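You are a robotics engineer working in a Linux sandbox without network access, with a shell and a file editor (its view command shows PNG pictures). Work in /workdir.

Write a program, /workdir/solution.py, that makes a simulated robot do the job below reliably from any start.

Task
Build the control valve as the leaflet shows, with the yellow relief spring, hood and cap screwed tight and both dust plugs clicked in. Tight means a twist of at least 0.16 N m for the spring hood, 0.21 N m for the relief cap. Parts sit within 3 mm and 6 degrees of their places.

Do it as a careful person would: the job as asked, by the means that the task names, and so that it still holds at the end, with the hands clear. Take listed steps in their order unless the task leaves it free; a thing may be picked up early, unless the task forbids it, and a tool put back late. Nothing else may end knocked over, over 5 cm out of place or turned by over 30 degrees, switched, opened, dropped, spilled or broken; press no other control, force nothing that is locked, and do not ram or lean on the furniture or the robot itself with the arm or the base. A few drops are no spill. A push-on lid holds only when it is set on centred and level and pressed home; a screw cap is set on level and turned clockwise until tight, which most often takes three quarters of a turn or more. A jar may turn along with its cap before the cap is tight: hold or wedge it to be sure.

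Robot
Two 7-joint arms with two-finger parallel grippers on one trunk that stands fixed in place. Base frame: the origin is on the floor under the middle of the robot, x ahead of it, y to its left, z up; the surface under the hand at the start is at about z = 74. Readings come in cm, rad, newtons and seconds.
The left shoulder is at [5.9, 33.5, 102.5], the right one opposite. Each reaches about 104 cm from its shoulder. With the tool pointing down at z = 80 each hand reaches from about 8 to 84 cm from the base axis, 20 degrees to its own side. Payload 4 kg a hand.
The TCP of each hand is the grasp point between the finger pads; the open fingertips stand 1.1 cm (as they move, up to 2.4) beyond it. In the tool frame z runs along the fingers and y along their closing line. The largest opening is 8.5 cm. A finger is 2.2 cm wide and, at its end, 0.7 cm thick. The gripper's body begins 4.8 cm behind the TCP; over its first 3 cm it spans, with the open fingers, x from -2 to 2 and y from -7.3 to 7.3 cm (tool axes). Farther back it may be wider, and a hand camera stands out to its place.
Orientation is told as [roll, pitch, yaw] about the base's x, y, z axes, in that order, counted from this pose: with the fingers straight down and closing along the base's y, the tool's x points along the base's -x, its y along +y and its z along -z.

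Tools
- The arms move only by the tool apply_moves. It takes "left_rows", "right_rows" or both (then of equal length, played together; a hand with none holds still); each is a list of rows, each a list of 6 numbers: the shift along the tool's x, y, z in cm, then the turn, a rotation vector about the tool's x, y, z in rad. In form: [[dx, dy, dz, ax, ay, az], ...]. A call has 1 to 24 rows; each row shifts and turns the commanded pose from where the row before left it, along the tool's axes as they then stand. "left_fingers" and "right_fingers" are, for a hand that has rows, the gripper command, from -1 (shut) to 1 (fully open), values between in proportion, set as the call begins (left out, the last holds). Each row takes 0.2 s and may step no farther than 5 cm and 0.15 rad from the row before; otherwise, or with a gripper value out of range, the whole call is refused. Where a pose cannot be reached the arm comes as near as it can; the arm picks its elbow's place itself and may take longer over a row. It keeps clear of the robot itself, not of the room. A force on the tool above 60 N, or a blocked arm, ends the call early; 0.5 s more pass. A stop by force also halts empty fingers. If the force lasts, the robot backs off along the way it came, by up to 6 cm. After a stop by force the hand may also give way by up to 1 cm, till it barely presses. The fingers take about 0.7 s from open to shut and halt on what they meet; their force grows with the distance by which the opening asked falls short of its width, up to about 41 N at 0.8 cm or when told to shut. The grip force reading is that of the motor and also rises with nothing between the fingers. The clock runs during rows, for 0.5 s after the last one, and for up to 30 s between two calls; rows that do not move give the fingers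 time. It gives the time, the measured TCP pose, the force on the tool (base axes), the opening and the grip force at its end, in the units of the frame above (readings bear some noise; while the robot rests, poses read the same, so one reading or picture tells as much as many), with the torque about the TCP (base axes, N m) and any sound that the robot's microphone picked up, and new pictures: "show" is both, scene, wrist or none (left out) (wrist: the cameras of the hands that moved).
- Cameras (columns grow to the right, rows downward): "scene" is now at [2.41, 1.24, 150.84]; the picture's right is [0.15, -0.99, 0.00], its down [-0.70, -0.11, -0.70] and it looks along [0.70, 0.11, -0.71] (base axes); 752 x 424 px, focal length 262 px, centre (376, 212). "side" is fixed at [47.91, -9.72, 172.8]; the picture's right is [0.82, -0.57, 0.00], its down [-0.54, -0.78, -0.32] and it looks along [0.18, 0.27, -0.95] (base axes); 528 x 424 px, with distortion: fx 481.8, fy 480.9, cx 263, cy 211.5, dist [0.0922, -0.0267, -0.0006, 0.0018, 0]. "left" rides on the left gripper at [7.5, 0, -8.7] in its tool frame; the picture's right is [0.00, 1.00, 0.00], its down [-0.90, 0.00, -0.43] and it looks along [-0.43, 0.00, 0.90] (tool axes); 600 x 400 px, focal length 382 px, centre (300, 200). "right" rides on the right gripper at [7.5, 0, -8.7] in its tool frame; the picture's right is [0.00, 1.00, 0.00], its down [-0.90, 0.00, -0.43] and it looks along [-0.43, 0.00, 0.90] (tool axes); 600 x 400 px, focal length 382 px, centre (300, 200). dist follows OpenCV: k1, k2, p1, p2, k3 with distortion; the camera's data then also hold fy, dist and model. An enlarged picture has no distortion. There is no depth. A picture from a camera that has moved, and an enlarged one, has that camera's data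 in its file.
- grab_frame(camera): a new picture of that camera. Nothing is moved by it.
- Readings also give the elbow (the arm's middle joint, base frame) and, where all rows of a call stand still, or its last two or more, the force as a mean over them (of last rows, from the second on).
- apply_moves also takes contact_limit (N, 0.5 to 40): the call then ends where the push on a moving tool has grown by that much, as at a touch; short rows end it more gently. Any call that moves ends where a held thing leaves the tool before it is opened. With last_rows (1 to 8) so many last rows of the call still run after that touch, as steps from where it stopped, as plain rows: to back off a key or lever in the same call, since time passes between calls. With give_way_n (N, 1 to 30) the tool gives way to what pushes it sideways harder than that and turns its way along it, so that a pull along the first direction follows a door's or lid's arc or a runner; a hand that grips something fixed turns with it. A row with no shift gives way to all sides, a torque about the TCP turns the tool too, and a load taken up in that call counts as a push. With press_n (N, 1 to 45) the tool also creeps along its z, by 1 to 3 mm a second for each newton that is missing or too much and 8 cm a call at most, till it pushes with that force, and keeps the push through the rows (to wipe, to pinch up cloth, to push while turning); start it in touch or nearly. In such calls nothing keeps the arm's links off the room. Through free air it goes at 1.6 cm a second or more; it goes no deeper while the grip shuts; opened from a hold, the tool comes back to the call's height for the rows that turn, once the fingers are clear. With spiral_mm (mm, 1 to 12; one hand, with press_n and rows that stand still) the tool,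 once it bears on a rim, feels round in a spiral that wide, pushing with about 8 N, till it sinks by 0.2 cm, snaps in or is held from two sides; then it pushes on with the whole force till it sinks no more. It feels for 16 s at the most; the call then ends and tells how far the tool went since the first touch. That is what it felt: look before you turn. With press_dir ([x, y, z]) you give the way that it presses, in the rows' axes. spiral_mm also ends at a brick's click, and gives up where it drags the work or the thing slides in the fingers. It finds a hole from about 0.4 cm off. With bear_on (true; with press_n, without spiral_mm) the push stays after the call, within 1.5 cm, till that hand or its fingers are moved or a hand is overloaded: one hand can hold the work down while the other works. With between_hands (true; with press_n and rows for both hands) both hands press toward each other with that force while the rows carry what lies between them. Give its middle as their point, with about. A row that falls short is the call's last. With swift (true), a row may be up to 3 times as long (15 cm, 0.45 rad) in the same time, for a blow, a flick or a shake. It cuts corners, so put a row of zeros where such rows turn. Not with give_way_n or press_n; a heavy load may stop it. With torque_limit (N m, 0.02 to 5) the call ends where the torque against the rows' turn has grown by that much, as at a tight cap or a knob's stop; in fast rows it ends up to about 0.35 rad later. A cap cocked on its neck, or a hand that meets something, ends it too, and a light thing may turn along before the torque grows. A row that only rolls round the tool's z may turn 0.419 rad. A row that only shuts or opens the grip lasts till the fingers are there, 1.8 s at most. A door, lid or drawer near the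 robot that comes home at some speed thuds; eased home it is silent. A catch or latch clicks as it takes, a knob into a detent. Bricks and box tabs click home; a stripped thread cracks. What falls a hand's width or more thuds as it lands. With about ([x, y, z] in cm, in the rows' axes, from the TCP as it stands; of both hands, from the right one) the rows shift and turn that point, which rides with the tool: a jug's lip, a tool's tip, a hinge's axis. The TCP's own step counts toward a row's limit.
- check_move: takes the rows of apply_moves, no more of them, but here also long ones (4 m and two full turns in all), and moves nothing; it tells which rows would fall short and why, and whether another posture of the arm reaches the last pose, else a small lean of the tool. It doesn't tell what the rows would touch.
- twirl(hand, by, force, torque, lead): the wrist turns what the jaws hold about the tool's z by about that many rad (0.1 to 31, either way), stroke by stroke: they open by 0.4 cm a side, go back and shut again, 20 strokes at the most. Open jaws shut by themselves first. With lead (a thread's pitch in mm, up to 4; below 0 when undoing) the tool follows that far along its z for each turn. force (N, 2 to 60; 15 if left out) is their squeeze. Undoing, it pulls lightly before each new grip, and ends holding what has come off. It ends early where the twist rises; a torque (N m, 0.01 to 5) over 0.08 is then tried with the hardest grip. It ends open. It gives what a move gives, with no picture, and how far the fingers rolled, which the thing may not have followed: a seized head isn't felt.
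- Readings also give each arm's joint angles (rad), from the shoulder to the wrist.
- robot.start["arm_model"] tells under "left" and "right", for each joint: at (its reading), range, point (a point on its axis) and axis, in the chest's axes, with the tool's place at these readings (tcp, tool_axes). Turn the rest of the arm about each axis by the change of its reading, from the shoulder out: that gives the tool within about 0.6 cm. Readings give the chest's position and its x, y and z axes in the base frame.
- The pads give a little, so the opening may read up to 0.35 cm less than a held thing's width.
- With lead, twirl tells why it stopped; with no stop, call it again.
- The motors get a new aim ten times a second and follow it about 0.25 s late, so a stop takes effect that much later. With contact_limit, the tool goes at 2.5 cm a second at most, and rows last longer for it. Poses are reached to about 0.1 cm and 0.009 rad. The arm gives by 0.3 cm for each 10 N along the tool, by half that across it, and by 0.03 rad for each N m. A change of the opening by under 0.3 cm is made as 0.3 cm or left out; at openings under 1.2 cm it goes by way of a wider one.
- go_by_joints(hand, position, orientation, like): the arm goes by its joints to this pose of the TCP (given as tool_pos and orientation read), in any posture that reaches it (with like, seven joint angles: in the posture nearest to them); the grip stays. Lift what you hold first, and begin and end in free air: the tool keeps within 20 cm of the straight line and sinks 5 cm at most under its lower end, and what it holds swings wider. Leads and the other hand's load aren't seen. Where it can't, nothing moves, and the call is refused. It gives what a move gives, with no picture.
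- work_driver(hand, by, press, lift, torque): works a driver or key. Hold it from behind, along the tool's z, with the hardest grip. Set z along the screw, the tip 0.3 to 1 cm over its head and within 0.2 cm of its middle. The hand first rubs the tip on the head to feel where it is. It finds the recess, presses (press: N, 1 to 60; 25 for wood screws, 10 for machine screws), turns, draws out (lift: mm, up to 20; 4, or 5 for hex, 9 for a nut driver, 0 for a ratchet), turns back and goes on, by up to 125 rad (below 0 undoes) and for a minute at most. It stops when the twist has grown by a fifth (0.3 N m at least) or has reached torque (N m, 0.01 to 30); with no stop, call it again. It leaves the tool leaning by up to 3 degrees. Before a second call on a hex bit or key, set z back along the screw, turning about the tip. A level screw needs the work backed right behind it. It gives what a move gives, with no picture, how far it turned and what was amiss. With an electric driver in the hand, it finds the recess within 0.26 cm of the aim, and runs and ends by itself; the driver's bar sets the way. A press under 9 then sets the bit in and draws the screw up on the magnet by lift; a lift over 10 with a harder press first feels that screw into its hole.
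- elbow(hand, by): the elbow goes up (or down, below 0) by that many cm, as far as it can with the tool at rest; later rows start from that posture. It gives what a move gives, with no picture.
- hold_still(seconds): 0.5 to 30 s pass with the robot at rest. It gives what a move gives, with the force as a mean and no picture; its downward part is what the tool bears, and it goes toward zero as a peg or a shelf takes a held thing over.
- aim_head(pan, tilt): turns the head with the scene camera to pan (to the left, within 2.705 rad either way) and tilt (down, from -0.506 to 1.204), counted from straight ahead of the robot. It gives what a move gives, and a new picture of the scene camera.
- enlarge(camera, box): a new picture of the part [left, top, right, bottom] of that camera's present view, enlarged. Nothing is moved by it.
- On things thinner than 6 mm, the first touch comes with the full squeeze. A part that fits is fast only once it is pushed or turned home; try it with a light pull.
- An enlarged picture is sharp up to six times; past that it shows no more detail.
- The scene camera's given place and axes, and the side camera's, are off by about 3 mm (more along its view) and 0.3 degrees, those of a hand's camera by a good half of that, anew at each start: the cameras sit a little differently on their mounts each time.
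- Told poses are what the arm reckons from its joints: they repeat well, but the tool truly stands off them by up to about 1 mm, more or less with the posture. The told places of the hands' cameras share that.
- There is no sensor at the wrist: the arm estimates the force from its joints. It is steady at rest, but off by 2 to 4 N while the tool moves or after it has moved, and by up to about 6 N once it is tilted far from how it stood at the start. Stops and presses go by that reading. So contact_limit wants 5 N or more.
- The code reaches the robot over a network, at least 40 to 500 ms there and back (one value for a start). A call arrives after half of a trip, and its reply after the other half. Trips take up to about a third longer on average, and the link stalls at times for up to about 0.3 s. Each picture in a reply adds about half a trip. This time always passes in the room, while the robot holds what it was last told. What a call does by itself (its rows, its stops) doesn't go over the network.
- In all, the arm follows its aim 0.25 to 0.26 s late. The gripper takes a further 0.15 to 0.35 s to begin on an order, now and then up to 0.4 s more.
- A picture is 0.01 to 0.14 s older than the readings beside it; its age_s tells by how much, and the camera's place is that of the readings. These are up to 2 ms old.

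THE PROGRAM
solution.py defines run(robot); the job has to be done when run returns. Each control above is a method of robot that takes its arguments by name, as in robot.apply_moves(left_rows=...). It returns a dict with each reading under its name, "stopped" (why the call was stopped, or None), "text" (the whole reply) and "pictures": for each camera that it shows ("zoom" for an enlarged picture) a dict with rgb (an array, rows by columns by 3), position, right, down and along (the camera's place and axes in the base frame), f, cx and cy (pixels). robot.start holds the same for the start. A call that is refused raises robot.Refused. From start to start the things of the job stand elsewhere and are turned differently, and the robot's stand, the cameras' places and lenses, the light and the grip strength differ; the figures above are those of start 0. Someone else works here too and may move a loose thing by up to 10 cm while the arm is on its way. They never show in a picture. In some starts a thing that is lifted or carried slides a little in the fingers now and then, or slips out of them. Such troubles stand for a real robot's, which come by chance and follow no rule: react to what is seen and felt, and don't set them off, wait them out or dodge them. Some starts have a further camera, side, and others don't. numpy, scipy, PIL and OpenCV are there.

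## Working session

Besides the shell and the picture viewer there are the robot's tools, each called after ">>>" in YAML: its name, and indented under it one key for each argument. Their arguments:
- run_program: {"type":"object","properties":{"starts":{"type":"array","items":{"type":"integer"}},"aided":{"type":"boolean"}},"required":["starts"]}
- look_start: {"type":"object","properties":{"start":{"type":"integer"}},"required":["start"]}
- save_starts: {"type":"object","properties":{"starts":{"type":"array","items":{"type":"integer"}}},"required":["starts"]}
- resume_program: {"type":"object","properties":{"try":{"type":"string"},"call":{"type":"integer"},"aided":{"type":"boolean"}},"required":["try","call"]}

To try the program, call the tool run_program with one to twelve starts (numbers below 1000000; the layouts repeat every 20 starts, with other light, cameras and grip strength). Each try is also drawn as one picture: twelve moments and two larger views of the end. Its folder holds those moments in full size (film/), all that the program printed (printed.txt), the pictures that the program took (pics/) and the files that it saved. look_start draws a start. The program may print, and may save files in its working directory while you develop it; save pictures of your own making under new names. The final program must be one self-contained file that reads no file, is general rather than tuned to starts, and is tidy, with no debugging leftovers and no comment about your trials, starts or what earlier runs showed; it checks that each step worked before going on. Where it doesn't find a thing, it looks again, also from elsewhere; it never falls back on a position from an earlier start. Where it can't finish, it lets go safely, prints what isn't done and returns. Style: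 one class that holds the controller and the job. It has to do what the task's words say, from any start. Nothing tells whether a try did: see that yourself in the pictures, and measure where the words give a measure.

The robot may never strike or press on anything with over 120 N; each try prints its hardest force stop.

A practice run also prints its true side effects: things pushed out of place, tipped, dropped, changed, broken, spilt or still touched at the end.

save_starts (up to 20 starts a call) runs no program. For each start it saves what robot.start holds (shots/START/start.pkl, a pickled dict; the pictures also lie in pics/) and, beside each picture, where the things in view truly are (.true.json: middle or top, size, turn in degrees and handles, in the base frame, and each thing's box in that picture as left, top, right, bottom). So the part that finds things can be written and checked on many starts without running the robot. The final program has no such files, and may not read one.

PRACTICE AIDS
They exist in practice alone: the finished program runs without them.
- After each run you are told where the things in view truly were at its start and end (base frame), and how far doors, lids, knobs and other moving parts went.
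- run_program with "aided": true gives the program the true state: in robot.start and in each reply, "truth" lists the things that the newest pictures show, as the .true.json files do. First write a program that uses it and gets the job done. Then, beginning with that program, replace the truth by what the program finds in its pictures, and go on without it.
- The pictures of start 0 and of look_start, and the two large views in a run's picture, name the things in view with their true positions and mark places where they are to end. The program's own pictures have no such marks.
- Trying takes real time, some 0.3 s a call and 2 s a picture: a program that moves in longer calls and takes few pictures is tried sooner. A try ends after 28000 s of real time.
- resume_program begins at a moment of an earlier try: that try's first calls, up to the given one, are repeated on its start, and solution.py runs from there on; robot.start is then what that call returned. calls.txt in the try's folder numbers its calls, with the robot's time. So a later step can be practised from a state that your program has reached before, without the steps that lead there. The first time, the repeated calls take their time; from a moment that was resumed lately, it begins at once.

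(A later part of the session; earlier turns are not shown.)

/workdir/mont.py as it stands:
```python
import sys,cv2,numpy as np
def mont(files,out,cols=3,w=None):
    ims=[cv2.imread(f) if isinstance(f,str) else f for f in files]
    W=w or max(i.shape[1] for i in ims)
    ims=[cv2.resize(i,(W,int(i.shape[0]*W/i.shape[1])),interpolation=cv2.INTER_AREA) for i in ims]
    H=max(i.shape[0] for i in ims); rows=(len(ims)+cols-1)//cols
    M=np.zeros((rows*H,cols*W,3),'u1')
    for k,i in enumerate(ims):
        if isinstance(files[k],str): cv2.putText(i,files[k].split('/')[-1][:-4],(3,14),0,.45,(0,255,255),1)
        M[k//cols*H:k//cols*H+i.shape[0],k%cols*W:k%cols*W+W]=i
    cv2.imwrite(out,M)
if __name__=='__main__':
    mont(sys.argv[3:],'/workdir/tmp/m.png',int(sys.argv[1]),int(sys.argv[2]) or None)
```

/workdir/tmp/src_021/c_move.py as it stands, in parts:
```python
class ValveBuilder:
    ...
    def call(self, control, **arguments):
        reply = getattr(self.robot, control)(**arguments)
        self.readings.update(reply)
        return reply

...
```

```bash
cd /workdir && cat > seg.sh <<'E'
#!/bin/bash
# seg.sh run k [n] : log of step k without routine finds
f=runs/$1/log.txt; name=$(grep -m1 "== STEP $2 " $f | sed 's/.*STEP [0-9]* \(.*\) call.*/\1/')
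sed -n "/== STEP $2 /,/RESULT\|== STEP $(($2+1)) /p" $f | awk -v n="$name" '!/  find /||index($0,"find " n)||/False False/' | grep -v "   body\|boards\|POSTURE" | awk -v n="$name" '!/   rest/||index($0,"<" n)' | sed 's/stopped in row/row/; s/the force on the tool changed.*/CONTACT/; s/ hand)/)/' | tr -s ' ' | cut -c1-${W:-175} | head -${3:-40}
E
chmod +x seg.sh
echo 13; ./seg.sh 025_start13 0 24; echo 18; ./seg.sh 025_start18 0 22; echo 19; ./seg.sh 025_start19 0 24; echo 14; ./seg.sh 025_start14 2 16
```

```text
13
[99] == STEP 0 spool call 56 cpu 13
[104] rest v26 <spool [79.24,28.78,74.41] a0 t0> 0.88 [-0.0,-0.02,0.0] E[0.06,-0.07,0.09] t0
[104] pick <spool [79.24,28.78,74.41] a0 t0> left cost 0.01 pitch 0.33 from <spool [79.24,28.78,74.41] a0 t0> to <spool [70.89,8.27,75.51] a-22 t0>
[110] rest v28 <spool [79.27,28.76,74.41] a0 t0> 0.97 [0.03,-0.01,0.0] E[0.03,-0.06,0.09] t0
[119] picked True 1.00 [-0.04,0.94,-0.26,1.0,0.31,0.91,-0.24]
[125] DROP spool -0.39 (((79.30 28.70 80.00) 0))
[136] sighted v31 spool None q 0.33 E[0.47,22.09,-1.01] t0
[136] SURVEY spool
[223] rest v50 <spool [79.26,28.76,74.41] a0 t0> 0.89 [0.62,-0.08,0.0] E[0.04,-0.06,0.09] t0
[223] find spool <spool [79.26,28.76,74.41] a0 t0> E[0.04,-0.06,0.09] t0 ((0.32 0.20) (0.34 0.27) (0.18 0.17)) 73s
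[233] rest v53 <spool [79.25,28.77,74.41] a0 t0> 0.86 [-0.01,0.01,0.0] E[0.06,-0.06,0.09] t0
[233] pick <spool [79.25,28.77,74.41] a0 t0> left cost 0.01 pitch 0.33 from <spool [79.25,28.77,74.41] a0 t0> to <spool [70.89,8.27,75.51] a-22 t0>
[239] rest v55 <spool [79.28,28.74,74.41] a0 t0> 0.97 [0.04,-0.03,0.0] E[0.02,-0.04,0.09] t0
[248] picked True 0.96 [0.06,0.92,-0.02,1.0,0.05,0.89,-0.1]
[254] held v57 spool 0.56 [-1.9,-0.0,0.03] 9.92 model E[-1.1,-0.01,-1.55] t12 fit E[-0.15,-0.01,-1.49] t12
[260] ! row 6 (left): CONTACT
[262] ! row 5 (left): CONTACT
[275] press 10 [-0.9,-0.04,-7.92] tip 1.84
[275] lowered spool True [-1.54,-0.14,-6.78] [-0.5,-1.6,1.0]
[286] sighted v60 spool None q 0.31 E[-8.9,-4.83,-6.21] t90
[286] SURVEY spool
[369] rest v79 <spool [71.95,0.78,79.41] a0 t0> 0.00 [0.0,0.0,0.0] E[-6.98,10.52,-10.11] t90
[372] rest v80 <spool [72.2,0.78,79.41] a0 t0> 0.00 [0.0,0.0,0.0] E[-7.22,10.63,-10.11] t90
[374] rest v81 <spool [72.2,0.53,81.31] a0 t0> 0.00 [0.0,0.0,0.0] E[-7.12,10.84,-12.01] t90
18
[92] == STEP 0 spool call 57 cpu 14
[100] rest v26 <spool [66.0,29.32,74.63] a0 t0> 0.95 [0.02,-0.0,0.0] E[0.01,-0.12,-0.13] t0
[100] pick <spool [66.0,29.32,74.63] a0 t0> left cost 0.01 pitch 0.33 from <spool [66.0,29.32,74.63] a-7 t0> to <spool [71.04,13.25,75.73] a-15 t0>
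[105] rest v28 <spool [66.03,29.28,74.63] a0 t0> 0.96 [0.04,-0.04,0.0] E[-0.02,-0.08,-0.13] t0
[112] picked True 0.96 [-0.21,0.68,-0.41,1.58,0.4,0.63,-0.24]
[114] TRUTH MOVED valve spool [61.2,30.7,78.0] -> [61.2,30.6,77.2] tilt 90
[118] DROP spool -0.39 (((61.20 30.60 77.20) 90))
[128] sighted v31 spool None q 0.34 E[-14.55,13.64,-4.03] t90
[128] SURVEY spool
[215] rest v51 <spool [72.05,5.82,79.63] a0 t0> 0.11 [0.0,0.0,0.0] E[3.34,26.84,-7.93] t90
[217] rest v52 <spool [72.05,5.82,81.53] a0 t0> 0.14 [0.0,0.0,0.0] E[3.34,26.84,-9.83] t90
[222] rest v53 <spool [55.8,32.07,76.53] a0 t0> 0.25 [0.0,0.0,0.0] E[5.44,-1.32,-4.83] t90
[224] rest v54 <spool [55.8,32.07,76.53] a0 t0> 0.05 [0.0,0.0,0.0] E[5.44,-1.31,-4.83] t90
[227] rest v55 <spool [66.58,29.4,77.33] a165 t90> 0.68 [-0.0,0.13,0.0] E[-0.05,-0.22,-0.13] t90
[227] find spool <spool [66.58,29.4,77.33] a165 t90> E[-0.05,-0.22,-0.13] t90 ((0.23 0.17) (0.26 0.24) (0.23 0.18)) 99s
[240] rest v57 <spool [66.57,29.41,77.33] a165 t90> 0.69 [-0.01,0.0,0.0] E[-0.04,-0.22,-0.13] t90
[240] pick <collar [59.03,28.8,76.53] a0 t0> left cost 13.85 pitch 0.25 from <collar [59.03,28.8,76.53] a-105 t0> to <collar [56.05,10.07,74.13] a-22 t0>
[256] picked True 2.24 [-0.52,1.04,-0.94,1.41,0.6,1.08,1.41]
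[256] SET DOWN collar
[262] ! row 4 (left): the held thing left the tool
[263] SURVEY spool
[351] rest v79 <spool [72.05,5.82,79.63] a0 t0> 0.11 [0.0,0.0,0.0] E[3.3,26.85,-7.93] t90
19
[120] == STEP 0 spool call 73 cpu 14
[124] rest v29 <spool [68.22,33.43,74.55] a0 t0> 0.92 [0.01,-0.02,0.0] E[-0.02,0.07,-0.05] t0
[124] pick <spool [68.22,33.43,74.55] a0 t0> left cost 0.01 pitch 0.33 from <spool [68.22,33.43,74.55] a0 t0> to <spool [71.03,13.17,75.65] a-15 t0>
[128] rest v31 <spool [68.25,33.43,74.55] a0 t0> 0.96 [0.03,0.0,0.0] E[-0.05,0.07,-0.05] t0
[136] picked True 0.99 [-0.22,0.7,-0.35,1.5,0.38,0.66,-0.28]
[142] ! heard: thud
[146] DROP spool 0.84 (((63.90 27.50 74.80) 90))
[156] sighted v34 spool None q 0.34 E[-11.03,11.61,-6.35] t90
[156] SURVEY spool
[250] rest v54 <spool [59.05,25.08,74.85] a26 t90> 0.78 [-0.34,0.37,0.0] E[-0.09,0.0,-0.05] t90
[250] find spool <spool [59.05,25.08,74.85] a26 t90> E[-0.09,0.0,-0.05] t90 ((0.16 0.16) (0.19 0.19) (0.21 0.18)) 81s
[255] rest v56 <spool [59.06,25.09,74.85] a26 t90> 0.77 [0.01,0.01,0.0] E[-0.11,-0.01,-0.05] t90
[255] pick <collar [61.52,31.37,76.45] a0 t0> left cost 10.32 pitch 0.25 from <collar [61.52,31.37,76.45] a-15 t0> to <collar [50.03,2.99,74.05] a-38 t0>
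[269] picked True 2.28 [-0.28,0.75,-0.44,1.7,0.47,0.55,-0.13]
[269] SET DOWN collar
[278] ! row 13 (left): CONTACT
[282] rest v59 <spool [59.03,25.08,74.85] a26 t90> 0.78 [-0.03,-0.01,0.0] E[-0.08,0.0,-0.05] t90
[282] pick <collar [59.92,36.62,76.45] a0 t0> left cost 10.48 pitch 0.25 from <collar [59.92,36.62,76.45] a15 t0> to <collar [50.03,16.99,74.05] a-22 t0>
[295] picked True 2.28 [-0.17,0.68,-0.2,1.76,0.4,0.49,-0.56]
[295] SET DOWN collar
[304] ! row 16 (left): CONTACT
[308] rest v62 <spool [59.05,25.1,74.85] a26 t90> 0.78 [0.02,0.02,0.0] E[-0.1,-0.02,-0.05] t90
[308] pick <centring spring [66.62,38.67,76.45] a0 t0> left cost 8.39 pitch 0.45 from <centring spring [66.62,38.67,76.45] a60 t0> to <centring spring [50.03,-4.01,74.05] a-38
[323] TRUTH MOVED centring spring [66.6,38.7,77.6] -> [66.6,38.7,79.8] tilt 0
14
[548] == STEP 2 centring spring call 330 cpu 201
[551] rest v130 <centring spring [62.52,40.17,76.34] a0 t0> 0.89 [-0.0,0.06,0.0] E[0.08,0.03,0.11] t0
[551] pick <centring spring [62.52,40.17,76.34] a0 t0> left cost 11.04 pitch 0.41 from <centring spring [62.52,40.17,76.34] a75 t0> to <centring spring [70.95,18.17,83.14] a-7
[558] rest v132 <centring spring [62.58,40.15,76.34] a0 t0> 0.86 [0.06,-0.02,0.0] E[0.05,-0.0,0.11] t0
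[566] picked True 1.64 [0.1,0.81,0.01,1.51,0.55,0.84,-1.78]
[570] ! heard: thud
[574] DROP centring spring 0.48 (((62.60 40.20 77.60) 0))
[584] sighted v135 centring spring None q 0.00 E[-13.2,19.52,-6.69] t0
[584] SURVEY centring spring
[659] find collar False False ((0.30 0.08) (0.21 0.11)) 4s
[659] find centring spring <centring spring [65.94,29.99,73.94] a0 t0> E[-0.47,10.74,2.51] t0 ((0.59 0.09) (0.22 0.17)) 2s
[784] find collar False False ((0.30 0.08) (0.22 0.08)) 9s
[784] find centring spring <centring spring [65.94,29.99,73.94] a0 t0> E[-1.19,10.68,2.51] t0 ((0.64 0.11) (0.26 0.18)) 3s
[847] rest v209 <centring spring [65.96,29.92,73.94] a0 t0> 0.92 [0.02,-0.07,0.0] E[-3.99,10.05,2.51] t0
[847] neigh v210 <poppet [59.93,20.73,74.69] a121 t96> 0.16 [0.0,0.0,0.0] E[0.52,0.62,0.04] t96
[847] SURVEY centring spring
```

```bash
cd /workdir && export W=150; echo 15w; ./seg.sh 025_start15 7 34 | tail -n +6; echo 15b; ./seg.sh 025_start15 10 22 | tail -n +6; echo 16h;  ./seg.sh 025_start16 4 26 | tail -n +7; echo 16p; ./seg.sh 025_start16 5 30 | tail -n +7
```

```text
15w
[2332] DROP washer 0.38 (((60.90 11.60 74.10) 180))
[2343] sighted v538 washer None q 0.00 E[-9.48,-3.34,-7.43] t180
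[2343] SURVEY washer
[2403] find washer <washer [60.72,11.72,73.98] a0 t0> E[0.18,-0.12,-0.03] t180 ((0.37 0.21) (0.76 0.14)) 1s
[2413] rest v558 <washer [60.83,11.65,73.98] a0 t0> 0.98 [0.11,-0.07,0.0] E[0.03,-0.09,-0.03] t180
[2413] pick <washer [60.83,11.65,73.98] a0 t0> right cost 12.07 pitch 0.41 from <washer [60.83,11.65,73.98] a38 t0> to <washer [70.95,11.79,81.43] a53
[2420] rest v560 <washer [60.8,11.68,73.98] a0 t0> 0.91 [-0.02,0.03,0.0] E[0.03,-0.12,-0.03] t180
[2428] ! row 9 (right): CONTACT
[2433] picked False 4.28 [0.66,0.98,-0.05,1.32,0.13,0.44,-0.14]
[2436] rest v561 <washer [60.87,11.68,73.98] a0 t0> 0.97 [0.06,-0.0,0.0] E[0.04,-0.0,-0.03] t180
[2436] pick <washer [60.87,11.68,73.98] a0 t0> right cost 12.07 pitch 0.41 from <washer [60.87,11.68,73.98] a38 t0> to <washer [70.95,11.79,81.43] a53
[2443] rest v563 <washer [60.86,11.69,73.98] a0 t0> 0.93 [-0.01,0.01,0.0] E[0.04,-0.01,-0.03] t180
[2452] TRUTH MOVED copper washer [60.9,11.7,74.1] -> [61.9,11.0,74.2] tilt 180
[2456] picked False 4.28 [0.66,0.98,-0.05,1.32,0.13,0.43,-0.14]
[2458] rest v564 <washer [61.77,11.14,73.98] a0 t0> 0.97 [0.91,-0.55,0.0] E[0.01,-0.19,0.07] t180
[2458] pick <washer [61.77,11.14,73.98] a0 t0> right cost 12.10 pitch 0.41 from <washer [61.77,11.14,73.98] a30 t0> to <washer [70.95,11.79,81.43] a53
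[2466] rest v566 <washer [61.7,11.15,73.98] a0 t0> 0.93 [-0.07,0.02,0.0] E[0.09,-0.23,0.07] t180
[2473] ! row 9 (right): CONTACT
[2478] picked False 4.24 [0.71,0.98,0.03,1.3,0.11,0.46,-0.27]
[2481] rest v567 <washer [61.87,11.15,73.98] a0 t0> 0.97 [0.16,-0.01,0.0] E[-0.08,0.01,-0.03] t180
[2481] pick <washer [61.87,11.15,73.98] a0 t0> right cost 12.11 pitch 0.41 from <washer [61.87,11.15,73.98] a22 t0> to <washer [70.95,11.79,81.43] a53
[2488] rest v569 <washer [61.83,11.15,73.98] a0 t0> 0.93 [-0.04,-0.0,0.0] E[-0.04,-0.03,-0.03] t180
[2496] ! row 9 (right): CONTACT
[2501] picked False 4.24 [0.78,0.99,0.11,1.28,0.09,0.48,-0.41]
[2504] rest v570 <washer [62.06,11.24,73.98] a0 t0> 0.98 [0.23,0.09,0.0] E[0.01,-0.05,-0.03] t180
[2504] pick <washer [62.06,11.24,73.98] a0 t0> right cost 12.16 pitch 0.41 from <washer [62.06,11.24,73.98] a15 t0> to <washer [70.95,11.79,81.43] a53
[2512] rest v572 <washer [62.05,11.27,73.98] a0 t0> 0.91 [-0.01,0.03,0.0] E[0.03,-0.08,-0.03] t180
[2521] TRUTH MOVED copper washer [62.1,11.2,74.1] -> [62.7,10.4,74.2] tilt 180
[2525] picked False 4.24 [0.84,1.01,0.19,1.24,0.07,0.53,-0.56]
15b
[2823] DROP blue plug 0.06 (((75.20 -40.30 74.90) 180))
[2837] sighted v620 blue plug None q 0.10 E[-21.7,-42.44,-6.58] t180
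[2837] SURVEY blue plug
[2890] find blue plug <blue plug [74.98,-39.81,73.98] a0 t0> E[0.22,-0.49,-0.03] t180 ((0.62 0.53) (0.34 0.33) (0.59 0.51)) 2s
[2901] rest v639 <blue plug [74.98,-40.17,73.98] a0 t0> 0.99 [0.0,-0.37,0.0] E[0.23,-0.11,-0.03] t180
[2901] pick <blue plug [74.98,-40.17,73.98] a0 t0> right cost 1.89 pitch 0.41 from <blue plug [74.98,-40.17,73.98] a-7 t0> to <blue plug [70.95,7.17,8
[2908] rest v641 <blue plug [75.4,-40.23,73.98] a0 t0> 0.82 [0.42,-0.06,0.0] E[-0.19,-0.09,-0.03] t180
[2916] picked False 3.64 [0.06,0.94,0.29,1.39,-0.48,0.46,0.33]
[2921] rest v642 <blue plug [74.99,-40.13,73.98] a0 t0> 0.99 [-0.41,0.1,0.0] E[0.31,-0.04,-0.03] t180
[2921] pick <blue plug [74.99,-40.13,73.98] a0 t0> right cost 1.89 pitch 0.41 from <blue plug [74.99,-40.13,73.98] a-7 t0> to <blue plug [70.95,7.17,8
[2927] rest v644 <blue plug [75.4,-40.2,73.98] a0 t0> 0.84 [0.41,-0.07,0.0] E[-0.1,-0.01,-0.03] t180
[2936] picked False 3.64 [0.06,0.94,0.29,1.39,-0.5,0.46,0.34]
[2941] rest v645 <blue plug [75.0,-40.16,73.98] a0 t0> 0.99 [-0.4,0.04,0.0] E[0.3,-0.01,-0.03] t180
[2941] pick <blue plug [75.0,-40.16,73.98] a0 t0> right cost 1.89 pitch 0.41 from <blue plug [75.0,-40.16,73.98] a-7 t0> to <blue plug [70.95,7.17,81.
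[2947] rest v647 <blue plug [75.42,-40.22,73.98] a0 t0> 0.83 [0.42,-0.06,0.0] E[-0.12,0.0,-0.03] t180
[2955] picked False 3.64 [0.05,0.94,0.28,1.39,-0.48,0.45,0.33]
[2959] rest v648 <blue plug [75.01,-40.16,73.98] a0 t0> 1.00 [-0.41,0.06,0.0] E[0.3,-0.11,-0.03] t180
16h
[843] DROP hood 0.65 (((86.40 22.30 75.80) 89))
[851] sighted v195 hood None q 0.07 E[9.26,18.67,-8.56] t89
[851] SURVEY hood
[927] rest v214 <hood [86.7,19.41,75.91] a96 t90> 0.71 [0.15,-0.01,0.0] E[0.02,0.01,-0.11] t89
[927] find hood <hood [86.7,19.41,75.91] a96 t90> E[0.02,0.01,-0.11] t89 ((0.14 0.13) (0.44 0.15) (0.13 0.12)) 31s
[943] rest v217 <hood [86.72,19.4,75.91] a96 t90> 0.70 [0.02,-0.0,0.0] E[0.01,0.01,-0.11] t89
[943] pick <poppet [66.57,15.12,75.06] a0 t0> left cost 2.31 pitch 0.75 from <poppet [66.57,15.12,75.06] a-15 t0> to <poppet [56.02,5.06,74.06] a-22 t
[954] TRUTH MOVED relief poppet [66.6,15.1,77.1] -> [66.5,15.1,79.3] tilt 1
[955] picked True 0.59 [0.32,0.73,0.04,2.0,0.02,-0.33,-0.06]
[955] SET DOWN poppet
[955] TRUTH MOVED relief poppet [66.5,15.1,79.3] -> [56.0,5.0,90.4] tilt 0
[958] TRUTH MOVED relief poppet [56.0,5.0,90.4] -> [56.0,5.0,78.6] tilt 0
[960] TRUTH MOVED relief poppet [56.0,5.0,78.6] -> [56.0,5.0,77.3] tilt 0
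[960] TRUTH MOVED relief poppet [56.0,5.0,77.3] -> [56.0,5.0,76.1] tilt 0
[964] ! row 16 (left): CONTACT
[968] rest v220 <hood [86.67,19.4,75.91] a96 t90> 0.70 [-0.05,-0.01,0.0] E[0.05,0.03,-0.11] t89
[968] pick <red plug [60.77,37.06,76.46] a0 t0> left cost 0.76 pitch 0.30 from <red plug [60.77,37.06,76.46] a0 t0> to <red plug [56.02,-8.94,74.06] a
[978] TRUTH MOVED red dust plug [60.8,37.1,77.3] -> [60.8,37.1,79.5] tilt 0
[980] picked True 2.40 [-0.12,0.65,-0.04,1.8,-0.02,0.39,0.11]
[980] SET DOWN red plug
16p
[1241] DROP poppet -0.08 (((60.00 5.10 74.50) 96))
[1249] sighted v250 poppet None q 0.12 E[-8.15,8.09,-7.86] t96
[1249] SURVEY poppet
[1313] rest v270 <poppet [57.94,5.06,74.81] a0 t96> 0.41 [0.0,0.0,0.0] E[0.01,0.05,-0.08] t96
[1315] rest v271 <poppet [57.94,5.06,74.81] a0 t96> 0.45 [0.0,0.0,0.0] E[0.01,0.05,-0.08] t96
[1317] rest v272 <poppet [57.69,5.06,74.81] a0 t96> 0.43 [0.0,0.0,0.0] E[0.21,-0.1,-0.08] t96
[1320] rest v273 <poppet [57.69,5.06,74.81] a0 t96> 0.48 [0.0,0.0,0.0] E[0.21,-0.1,-0.08] t96
[1326] rest v274 <poppet [90.26,16.78,74.81] a281 t96> 0.53 [0.38,0.49,0.0] E[-27.77,-16.14,-0.08] t96
[1328] rest v275 <poppet [89.99,17.74,74.81] a279 t96> 0.53 [-0.26,0.96,0.0] E[-27.31,-16.86,-0.08] t96
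[1328] find poppet <poppet [89.99,17.74,74.81] a279 t96> E[-27.31,-16.86,-0.08] t96 ((0.10 0.10) (0.36 0.28)) 12s
[1330] rest v276 <poppet [90.2,16.82,74.81] a281 t96> 0.53 [0.21,-0.93,0.0] E[-27.95,-15.76,-0.08] t96
[1332] rest v277 <poppet [90.01,17.67,74.81] a278 t96> 0.51 [-0.2,0.86,0.0] E[-27.34,-16.78,-0.08] t96
[1332] pick <washer [74.77,-15.44,77.26] a0 t0> right cost 18.10 pitch 0.25 from <washer [74.77,-15.44,77.26] a60 t0> to <washer [56.02,5.06,74.06] a3
[1350] TRUTH MOVED copper washer [74.7,-15.6,77.4] -> [74.7,-15.6,79.5] tilt 0
[1351] picked True 3.04 [-0.05,1.13,-0.61,0.88,0.41,1.07,0.68]
[1351] SET DOWN washer
[1351] TRUTH MOVED copper washer [74.7,-15.6,79.5] -> [56.0,5.0,89.4] tilt 0
[1355] TRUTH MOVED copper washer [56.0,5.0,89.4] -> [56.0,5.0,76.5] tilt 0
[1357] TRUTH MOVED copper washer [56.0,5.0,76.5] -> [56.1,5.0,75.4] tilt 0
[1358] TRUTH MOVED copper washer [56.1,5.0,75.4] -> [56.0,5.1,74.4] tilt 0
[1361] ! row 13 (right): CONTACT
[1370] rest v280 <poppet [90.28,16.75,74.81] a281 t96> 0.52 [0.27,-0.92,0.0] E[-28.04,-15.58,-0.08] t96
[1373] rest v281 <poppet [89.99,17.69,74.81] a278 t96> 0.53 [-0.28,0.94,0.0] E[-27.36,-16.61,-0.08] t96
[1373] pick <washer [56.02,5.06,74.06] a38 t0> right cost 11.24 pitch 0.25 from <washer [56.02,5.06,74.06] a38 t0> to <washer [56.02,5.06,74.06] a38 t
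```

```bash
cd /workdir && export W=150; echo 19w; ./seg.sh 025_start19 7 30 | tail -n +6; echo 19r; ./seg.sh 025_start19 9 20 | tail -n +6; echo 19b; ./seg.sh 025_start19 10 16 | tail -n +6; echo 15c; ./seg.sh 025_start15 3 16; echo 12r; ./seg.sh 025_start12 9 40 | tail -n +6
```

```text
19w
[829] ! heard: thud
[833] DROP washer -0.19 (((59.30 -11.90 77.50) 13))
[842] sighted v167 washer None q 0.12 E[-19.84,-9.91,-4.1] t13
[842] SURVEY washer
[888] find washer <washer [59.17,-11.57,77.25] a0 t0> E[0.13,-0.33,0.1] t13 ((0.66 0.35) (0.39 0.33)) 1s
[901] rest v187 <washer [59.32,-11.7,77.25] a0 t0> 0.90 [0.15,-0.12,0.0] E[-0.09,-0.18,0.1] t13
[901] pick <washer [59.32,-11.7,77.25] a0 t0> right cost 11.10 pitch 0.33 from <washer [59.32,-11.7,77.25] a75 t0> to <washer [70.92,7.0,81.9] a45 t0>
[909] rest v189 <washer [59.3,-11.81,77.25] a0 t0> 0.71 [-0.01,-0.11,0.0] E[-0.09,-0.02,0.1] t13
[917] picked True 3.03 [0.21,0.76,-0.01,1.57,-0.45,0.7,1.42]
[928] ! row 12 (right): CONTACT
[934] ! row 2 (right): the held thing left the tool
[934] press 10 [0.01,-0.25,-0.66] tip 0.09
[934] lowered washer False None [3.0,-1.2,2.5]
[934] TRUTH MOVED copper washer [71.4,6.8,82.9] -> [71.2,6.8,82.4] tilt 33
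[940] sighted v192 washer 0.60 q 0.63 E[0.14,-0.32,0.8] t33
[942] rest v193 <washer [70.91,7.0,82.05] a45 t0> 0.13 [0.0,0.0,0.0] E[0.14,-0.32,0.2] t33
[942] SURVEY washer
[998] find washer False False ((0.02 0.02) (0.06 0.05)) 1s
[1065] find washer False False ((0.01 0.01) (0.05 0.03)) 1s
[1081] SURVEY washer
[1126] find washer False False ((0.01 0.01) (0.05 0.04)) 0s
[1193] find washer False False ((0.01 0.01) (0.04 0.03)) 1s
[1210] SURVEY washer
[1254] find washer False False ((0.02 0.02) (0.06 0.05)) 0s
[1326] find washer False False ((0.01 0.01) (0.04 0.03)) 1s
19r
[1369] DROP red plug -0.32 (((53.70 29.80 75.20) 90))
[1377] sighted v331 red plug None q 0.00 E[-19.5,7.55,-6.35] t90
[1377] SURVEY red plug
[1427] find red plug <red plug [50.16,-3.82,74.05] a0 t0> E[3.56,33.62,0.2] t90 ((0.56 0.51) (0.38 0.30) (0.60 0.58)) 3s
[1435] rest v350 <red plug [50.16,-3.82,74.05] a0 t0> 0.37 [0.0,0.0,0.0] E[21.64,25.97,0.2] t90
[1438] rest v351 <red plug [50.16,-3.82,74.05] a0 t0> 0.49 [0.0,0.0,0.0] E[21.72,25.91,0.2] t90
[1438] SURVEY red plug
[1492] find red plug <red plug [50.16,-3.82,74.05] a0 t0> E[3.53,33.63,0.2] t90 ((0.55 0.51) (0.40 0.32) (0.60 0.56)) 3s
[1502] rest v370 <red plug [50.16,-3.82,74.05] a0 t0> 0.44 [0.0,0.0,0.0] E[-18.91,28.03,0.2] t90
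[1504] rest v371 <red plug [50.16,-3.82,74.05] a0 t0> 0.48 [0.0,0.0,0.0] E[-18.9,28.04,0.2] t90
[1504] SURVEY red plug
[1558] find red plug <red plug [50.16,-3.82,74.05] a0 t0> E[3.61,33.62,0.2] t90 ((0.58 0.53) (0.39 0.32) (0.62 0.59)) 3s
[1568] rest v390 <red plug [50.16,-3.82,74.05] a0 t0> 0.38 [0.0,0.0,0.0] E[21.74,25.89,0.2] t90
[1570] rest v391 <red plug [50.16,-3.82,74.05] a0 t0> 0.46 [0.0,0.0,0.0] E[21.68,25.95,0.2] t90
[1570] SURVEY red plug
19b
[1741] DROP blue plug -0.37 (((56.60 -21.00 77.60) 90))
[1751] sighted v440 blue plug None q 0.05 E[-23.87,-13.51,-3.95] t90
[1751] SURVEY blue plug
[1805] find blue plug <blue plug [56.41,-20.82,76.45] a0 t0> E[0.19,-0.18,0.2] t90 ((0.50 0.30) (0.39 0.19) (0.42 0.28)) 3s
[1816] rest v459 <blue plug [56.41,-20.82,76.45] a0 t0> 0.37 [0.0,0.0,0.0] E[0.14,-0.22,0.2] t90
[1820] rest v460 <blue plug [56.41,-20.82,76.45] a0 t0> 0.40 [0.0,0.0,0.0] E[0.14,-0.22,0.2] t90
[1820] SURVEY blue plug
[1874] find blue plug <blue plug [56.41,-20.82,76.45] a0 t0> E[0.19,-0.18,0.2] t90 ((0.51 0.30) (0.35 0.16) (0.42 0.27)) 3s
[1885] rest v479 <blue plug [56.41,-20.82,76.45] a0 t0> 0.41 [0.0,0.0,0.0] E[0.14,-0.22,0.2] t90
[1888] rest v480 <blue plug [56.41,-20.82,76.45] a0 t0> 0.43 [0.0,0.0,0.0] E[0.14,-0.22,0.2] t90
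[1888] SURVEY blue plug
15c
[926] == STEP 3 collar call 561 cpu 232
[932] rest v210 <collar [68.81,-13.49,77.53] a165 t90> 0.27 [0.0,0.0,0.0] E[12.19,29.26,5.27] t0
[934] rest v211 <collar [68.81,-13.49,77.53] a165 t90> 0.45 [0.0,0.0,0.0] E[12.19,29.26,5.27] t0
[934] SURVEY collar
[992] rest v230 <collar [68.48,-13.53,76.38] a0 t0> 0.24 [0.0,0.0,0.0] E[12.01,29.47,6.02] t0
[994] rest v231 <collar [68.63,-13.53,77.53] a180 t90> 0.31 [0.0,0.0,0.0] E[12.4,29.34,5.27] t0
[996] rest v232 <collar [68.53,-13.35,77.53] a170 t90> 0.52 [-0.09,0.18,0.0] E[12.39,29.08,5.27] t0
[996] find collar <collar [68.53,-13.35,77.53] a170 t90> E[12.39,29.08,5.27] t0 ((0.30 0.18) (0.24 0.16)) 4s
[996] find yellow spring False False ((0.04 0.03) (0.07 0.05)) 2s
[1088] rest v259 <collar [68.48,-13.53,76.38] a0 t0> 0.27 [0.0,0.0,0.0] E[12.04,29.46,6.02] t0
[1090] rest v260 <collar [68.48,-13.53,76.38] a0 t0> 0.30 [0.0,0.0,0.0] E[12.14,29.42,6.02] t0
[1093] rest v261 <collar [67.98,-13.53,76.38] a0 t0> 0.27 [0.0,0.0,0.0] E[12.66,29.25,6.02] t0
[1095] rest v262 <collar [67.98,-13.53,76.38] a0 t0> 0.28 [0.0,0.0,0.0] E[12.63,29.26,6.02] t0
[1097] rest v263 <collar [68.63,-13.53,77.53] a180 t90> 0.30 [0.0,0.0,0.0] E[12.39,29.34,5.27] t0
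[1099] rest v264 <collar [68.54,-13.39,77.53] a170 t90> 0.55 [-0.09,0.14,0.0] E[12.39,29.13,5.27] t0
[1099] find collar <collar [68.54,-13.39,77.53] a170 t90> E[12.39,29.13,5.27] t0 ((0.33 0.24) (0.23 0.16)) 11s
12r
[1655] picked False 3.57 [-0.08,0.71,0.01,1.64,0.0,0.55,-0.05]
[1658] rest v332 <red plug [63.38,38.25,76.57] a0 t0> 0.00 [0.0,0.0,0.0] E[1.64,-4.7,-0.22] t0
[1658] SURVEY red plug
[1717] find red plug <red plug [65.67,33.53,76.57] a0 t0> E[-0.27,0.17,-0.22] t0 ((0.68 0.16) (0.31 0.09) (0.51 0.20)) 2s
[1727] rest v351 <red plug [65.55,33.69,76.57] a0 t0> 0.94 [-0.12,0.16,0.0] E[-0.15,0.01,-0.22] t0
[1727] pick <red plug [65.55,33.69,76.57] a0 t0> left cost 1.95 pitch 0.25 from <red plug [65.55,33.69,76.57] a0 t0> to <red plug [70.91,12.8,81.37] a
[1733] rest v352 <red plug [65.59,33.72,76.57] a0 t0> 0.98 [0.04,0.03,0.0] E[-0.19,-0.02,-0.22] t0
[1742] picked True 2.34 [-0.07,0.74,-0.08,1.56,0.09,0.59,-0.06]
[1749] ! heard: thud
[1752] DROP red plug 0.72 (((46.80 26.00 74.90) 180))
[1767] sighted v355 red plug None q 0.00 E[-26.98,5.26,-6.77] t180
[1767] SURVEY red plug
[1835] rest v374 <red plug [46.91,25.9,76.07] a0 t180> 1.00 [-0.0,0.12,0.0] E[-0.13,0.08,-0.22] t180
[1835] find red plug <red plug [46.91,25.9,76.07] a0 t180> E[-0.13,0.08,-0.22] t180 ((0.39 0.15) (0.31 0.09) (0.56 0.19)) 2s
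[1839] rest v375 <red plug [46.89,25.9,76.07] a0 t180> 1.00 [-0.02,0.0,0.0] E[-0.1,0.08,-0.22] t180
[1839] pick <red plug [46.89,25.9,76.07] a0 t180> left cost 65.85 pitch 4.19 from <red plug [46.89,25.9,76.07] a38 t180> to <red plug [56.49,5.78,75.3
[1852] rest v377 <red plug [46.86,25.85,76.07] a0 t180> 0.87 [-0.03,-0.04,0.0] E[0.04,0.15,-0.22] t180
[1861] picked True 2.31 [1.67,1.38,1.05,2.32,1.24,-0.01,-3.04]
[1861] SET DOWN red plug
[1870] held v378 red plug 0.84 [-0.39,-0.0,-0.11] -0.79 model E[-0.38,0.12,-0.09] t90 fit E[0.01,0.12,0.04] t90
[1876] ! row 17 (left): CONTACT
[1885] rest v379 <red plug [56.55,5.76,75.37] a52 t-90> 0.81 [0.05,-0.02,0.0] E[-0.1,0.05,-0.17] t90
[1885] pick <red plug [56.55,5.76,75.37] a52 t-90> right cost 8.14 pitch -0.52 from <red plug [56.55,5.76,75.37] a52 t-90> to <red plug [55.92,5.03,74
[1896] rest v381 <red plug [56.33,5.8,75.37] a53 t-90> 0.73 [-0.22,0.04,0.0] E[0.13,-0.09,-0.17] t90
[1906] picked True 2.34 [0.25,1.0,-0.24,2.14,0.41,-0.95,0.22]
[1906] SET DOWN red plug
[1917] held v382 red plug 0.75 [-0.61,-0.0,-0.24] -0.35 model E[-0.19,0.1,0.05] t2 fit E[0.43,0.1,0.29] t2
[1923] ! row 18 (right): CONTACT
[1935] rest v383 <red plug [56.16,4.7,74.17] a-53 t0> 0.94 [0.24,-0.33,0.0] E[0.12,-0.09,-0.22] t0
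[1935] pick <red plug [56.16,4.7,74.17] a-53 t0> left cost 1.95 pitch 0.25 from <red plug [56.16,4.7,74.17] a-30 t0> to <red plug [70.91,12.8,81.37] a
[1947] rest v385 <red plug [56.48,4.66,74.17] a-53 t0> 0.94 [0.32,-0.04,0.0] E[-0.17,-0.05,-0.22] t0
[1956] picked True 2.34 [0.44,0.76,-0.1,1.64,0.14,0.5,-0.1]
[1965] held v387 red plug 0.89 [-0.15,0.0,-0.15] 1.52 model E[-0.14,-0.02,-0.11] t0 fit E[-0.01,-0.02,0.05] t0
[1974] press 12 [-0.01,0.0,-0.16] tip 0.95
[1974] lowered red plug True [0.06,-0.02,-0.27] [-0.1,0.8,11.3]
```

```bash
cd /workdir
python3 mont.py 4 370 runs/025_start16/v271.jpg runs/025_start16/v274.jpg runs/025_start19/v056.jpg runs/025_start18/v057.jpg runs/025_start15/v639.jpg runs/025_start19/v459.jpg runs/025_start19/v189.jpg runs/025_start13/v057.jpg runs/025_start16/v217.jpg runs/025_start15/v560.jpg runs/025_start12/v379.jpg runs/025_start14/v209.jpg
```

```text
(no output)
```

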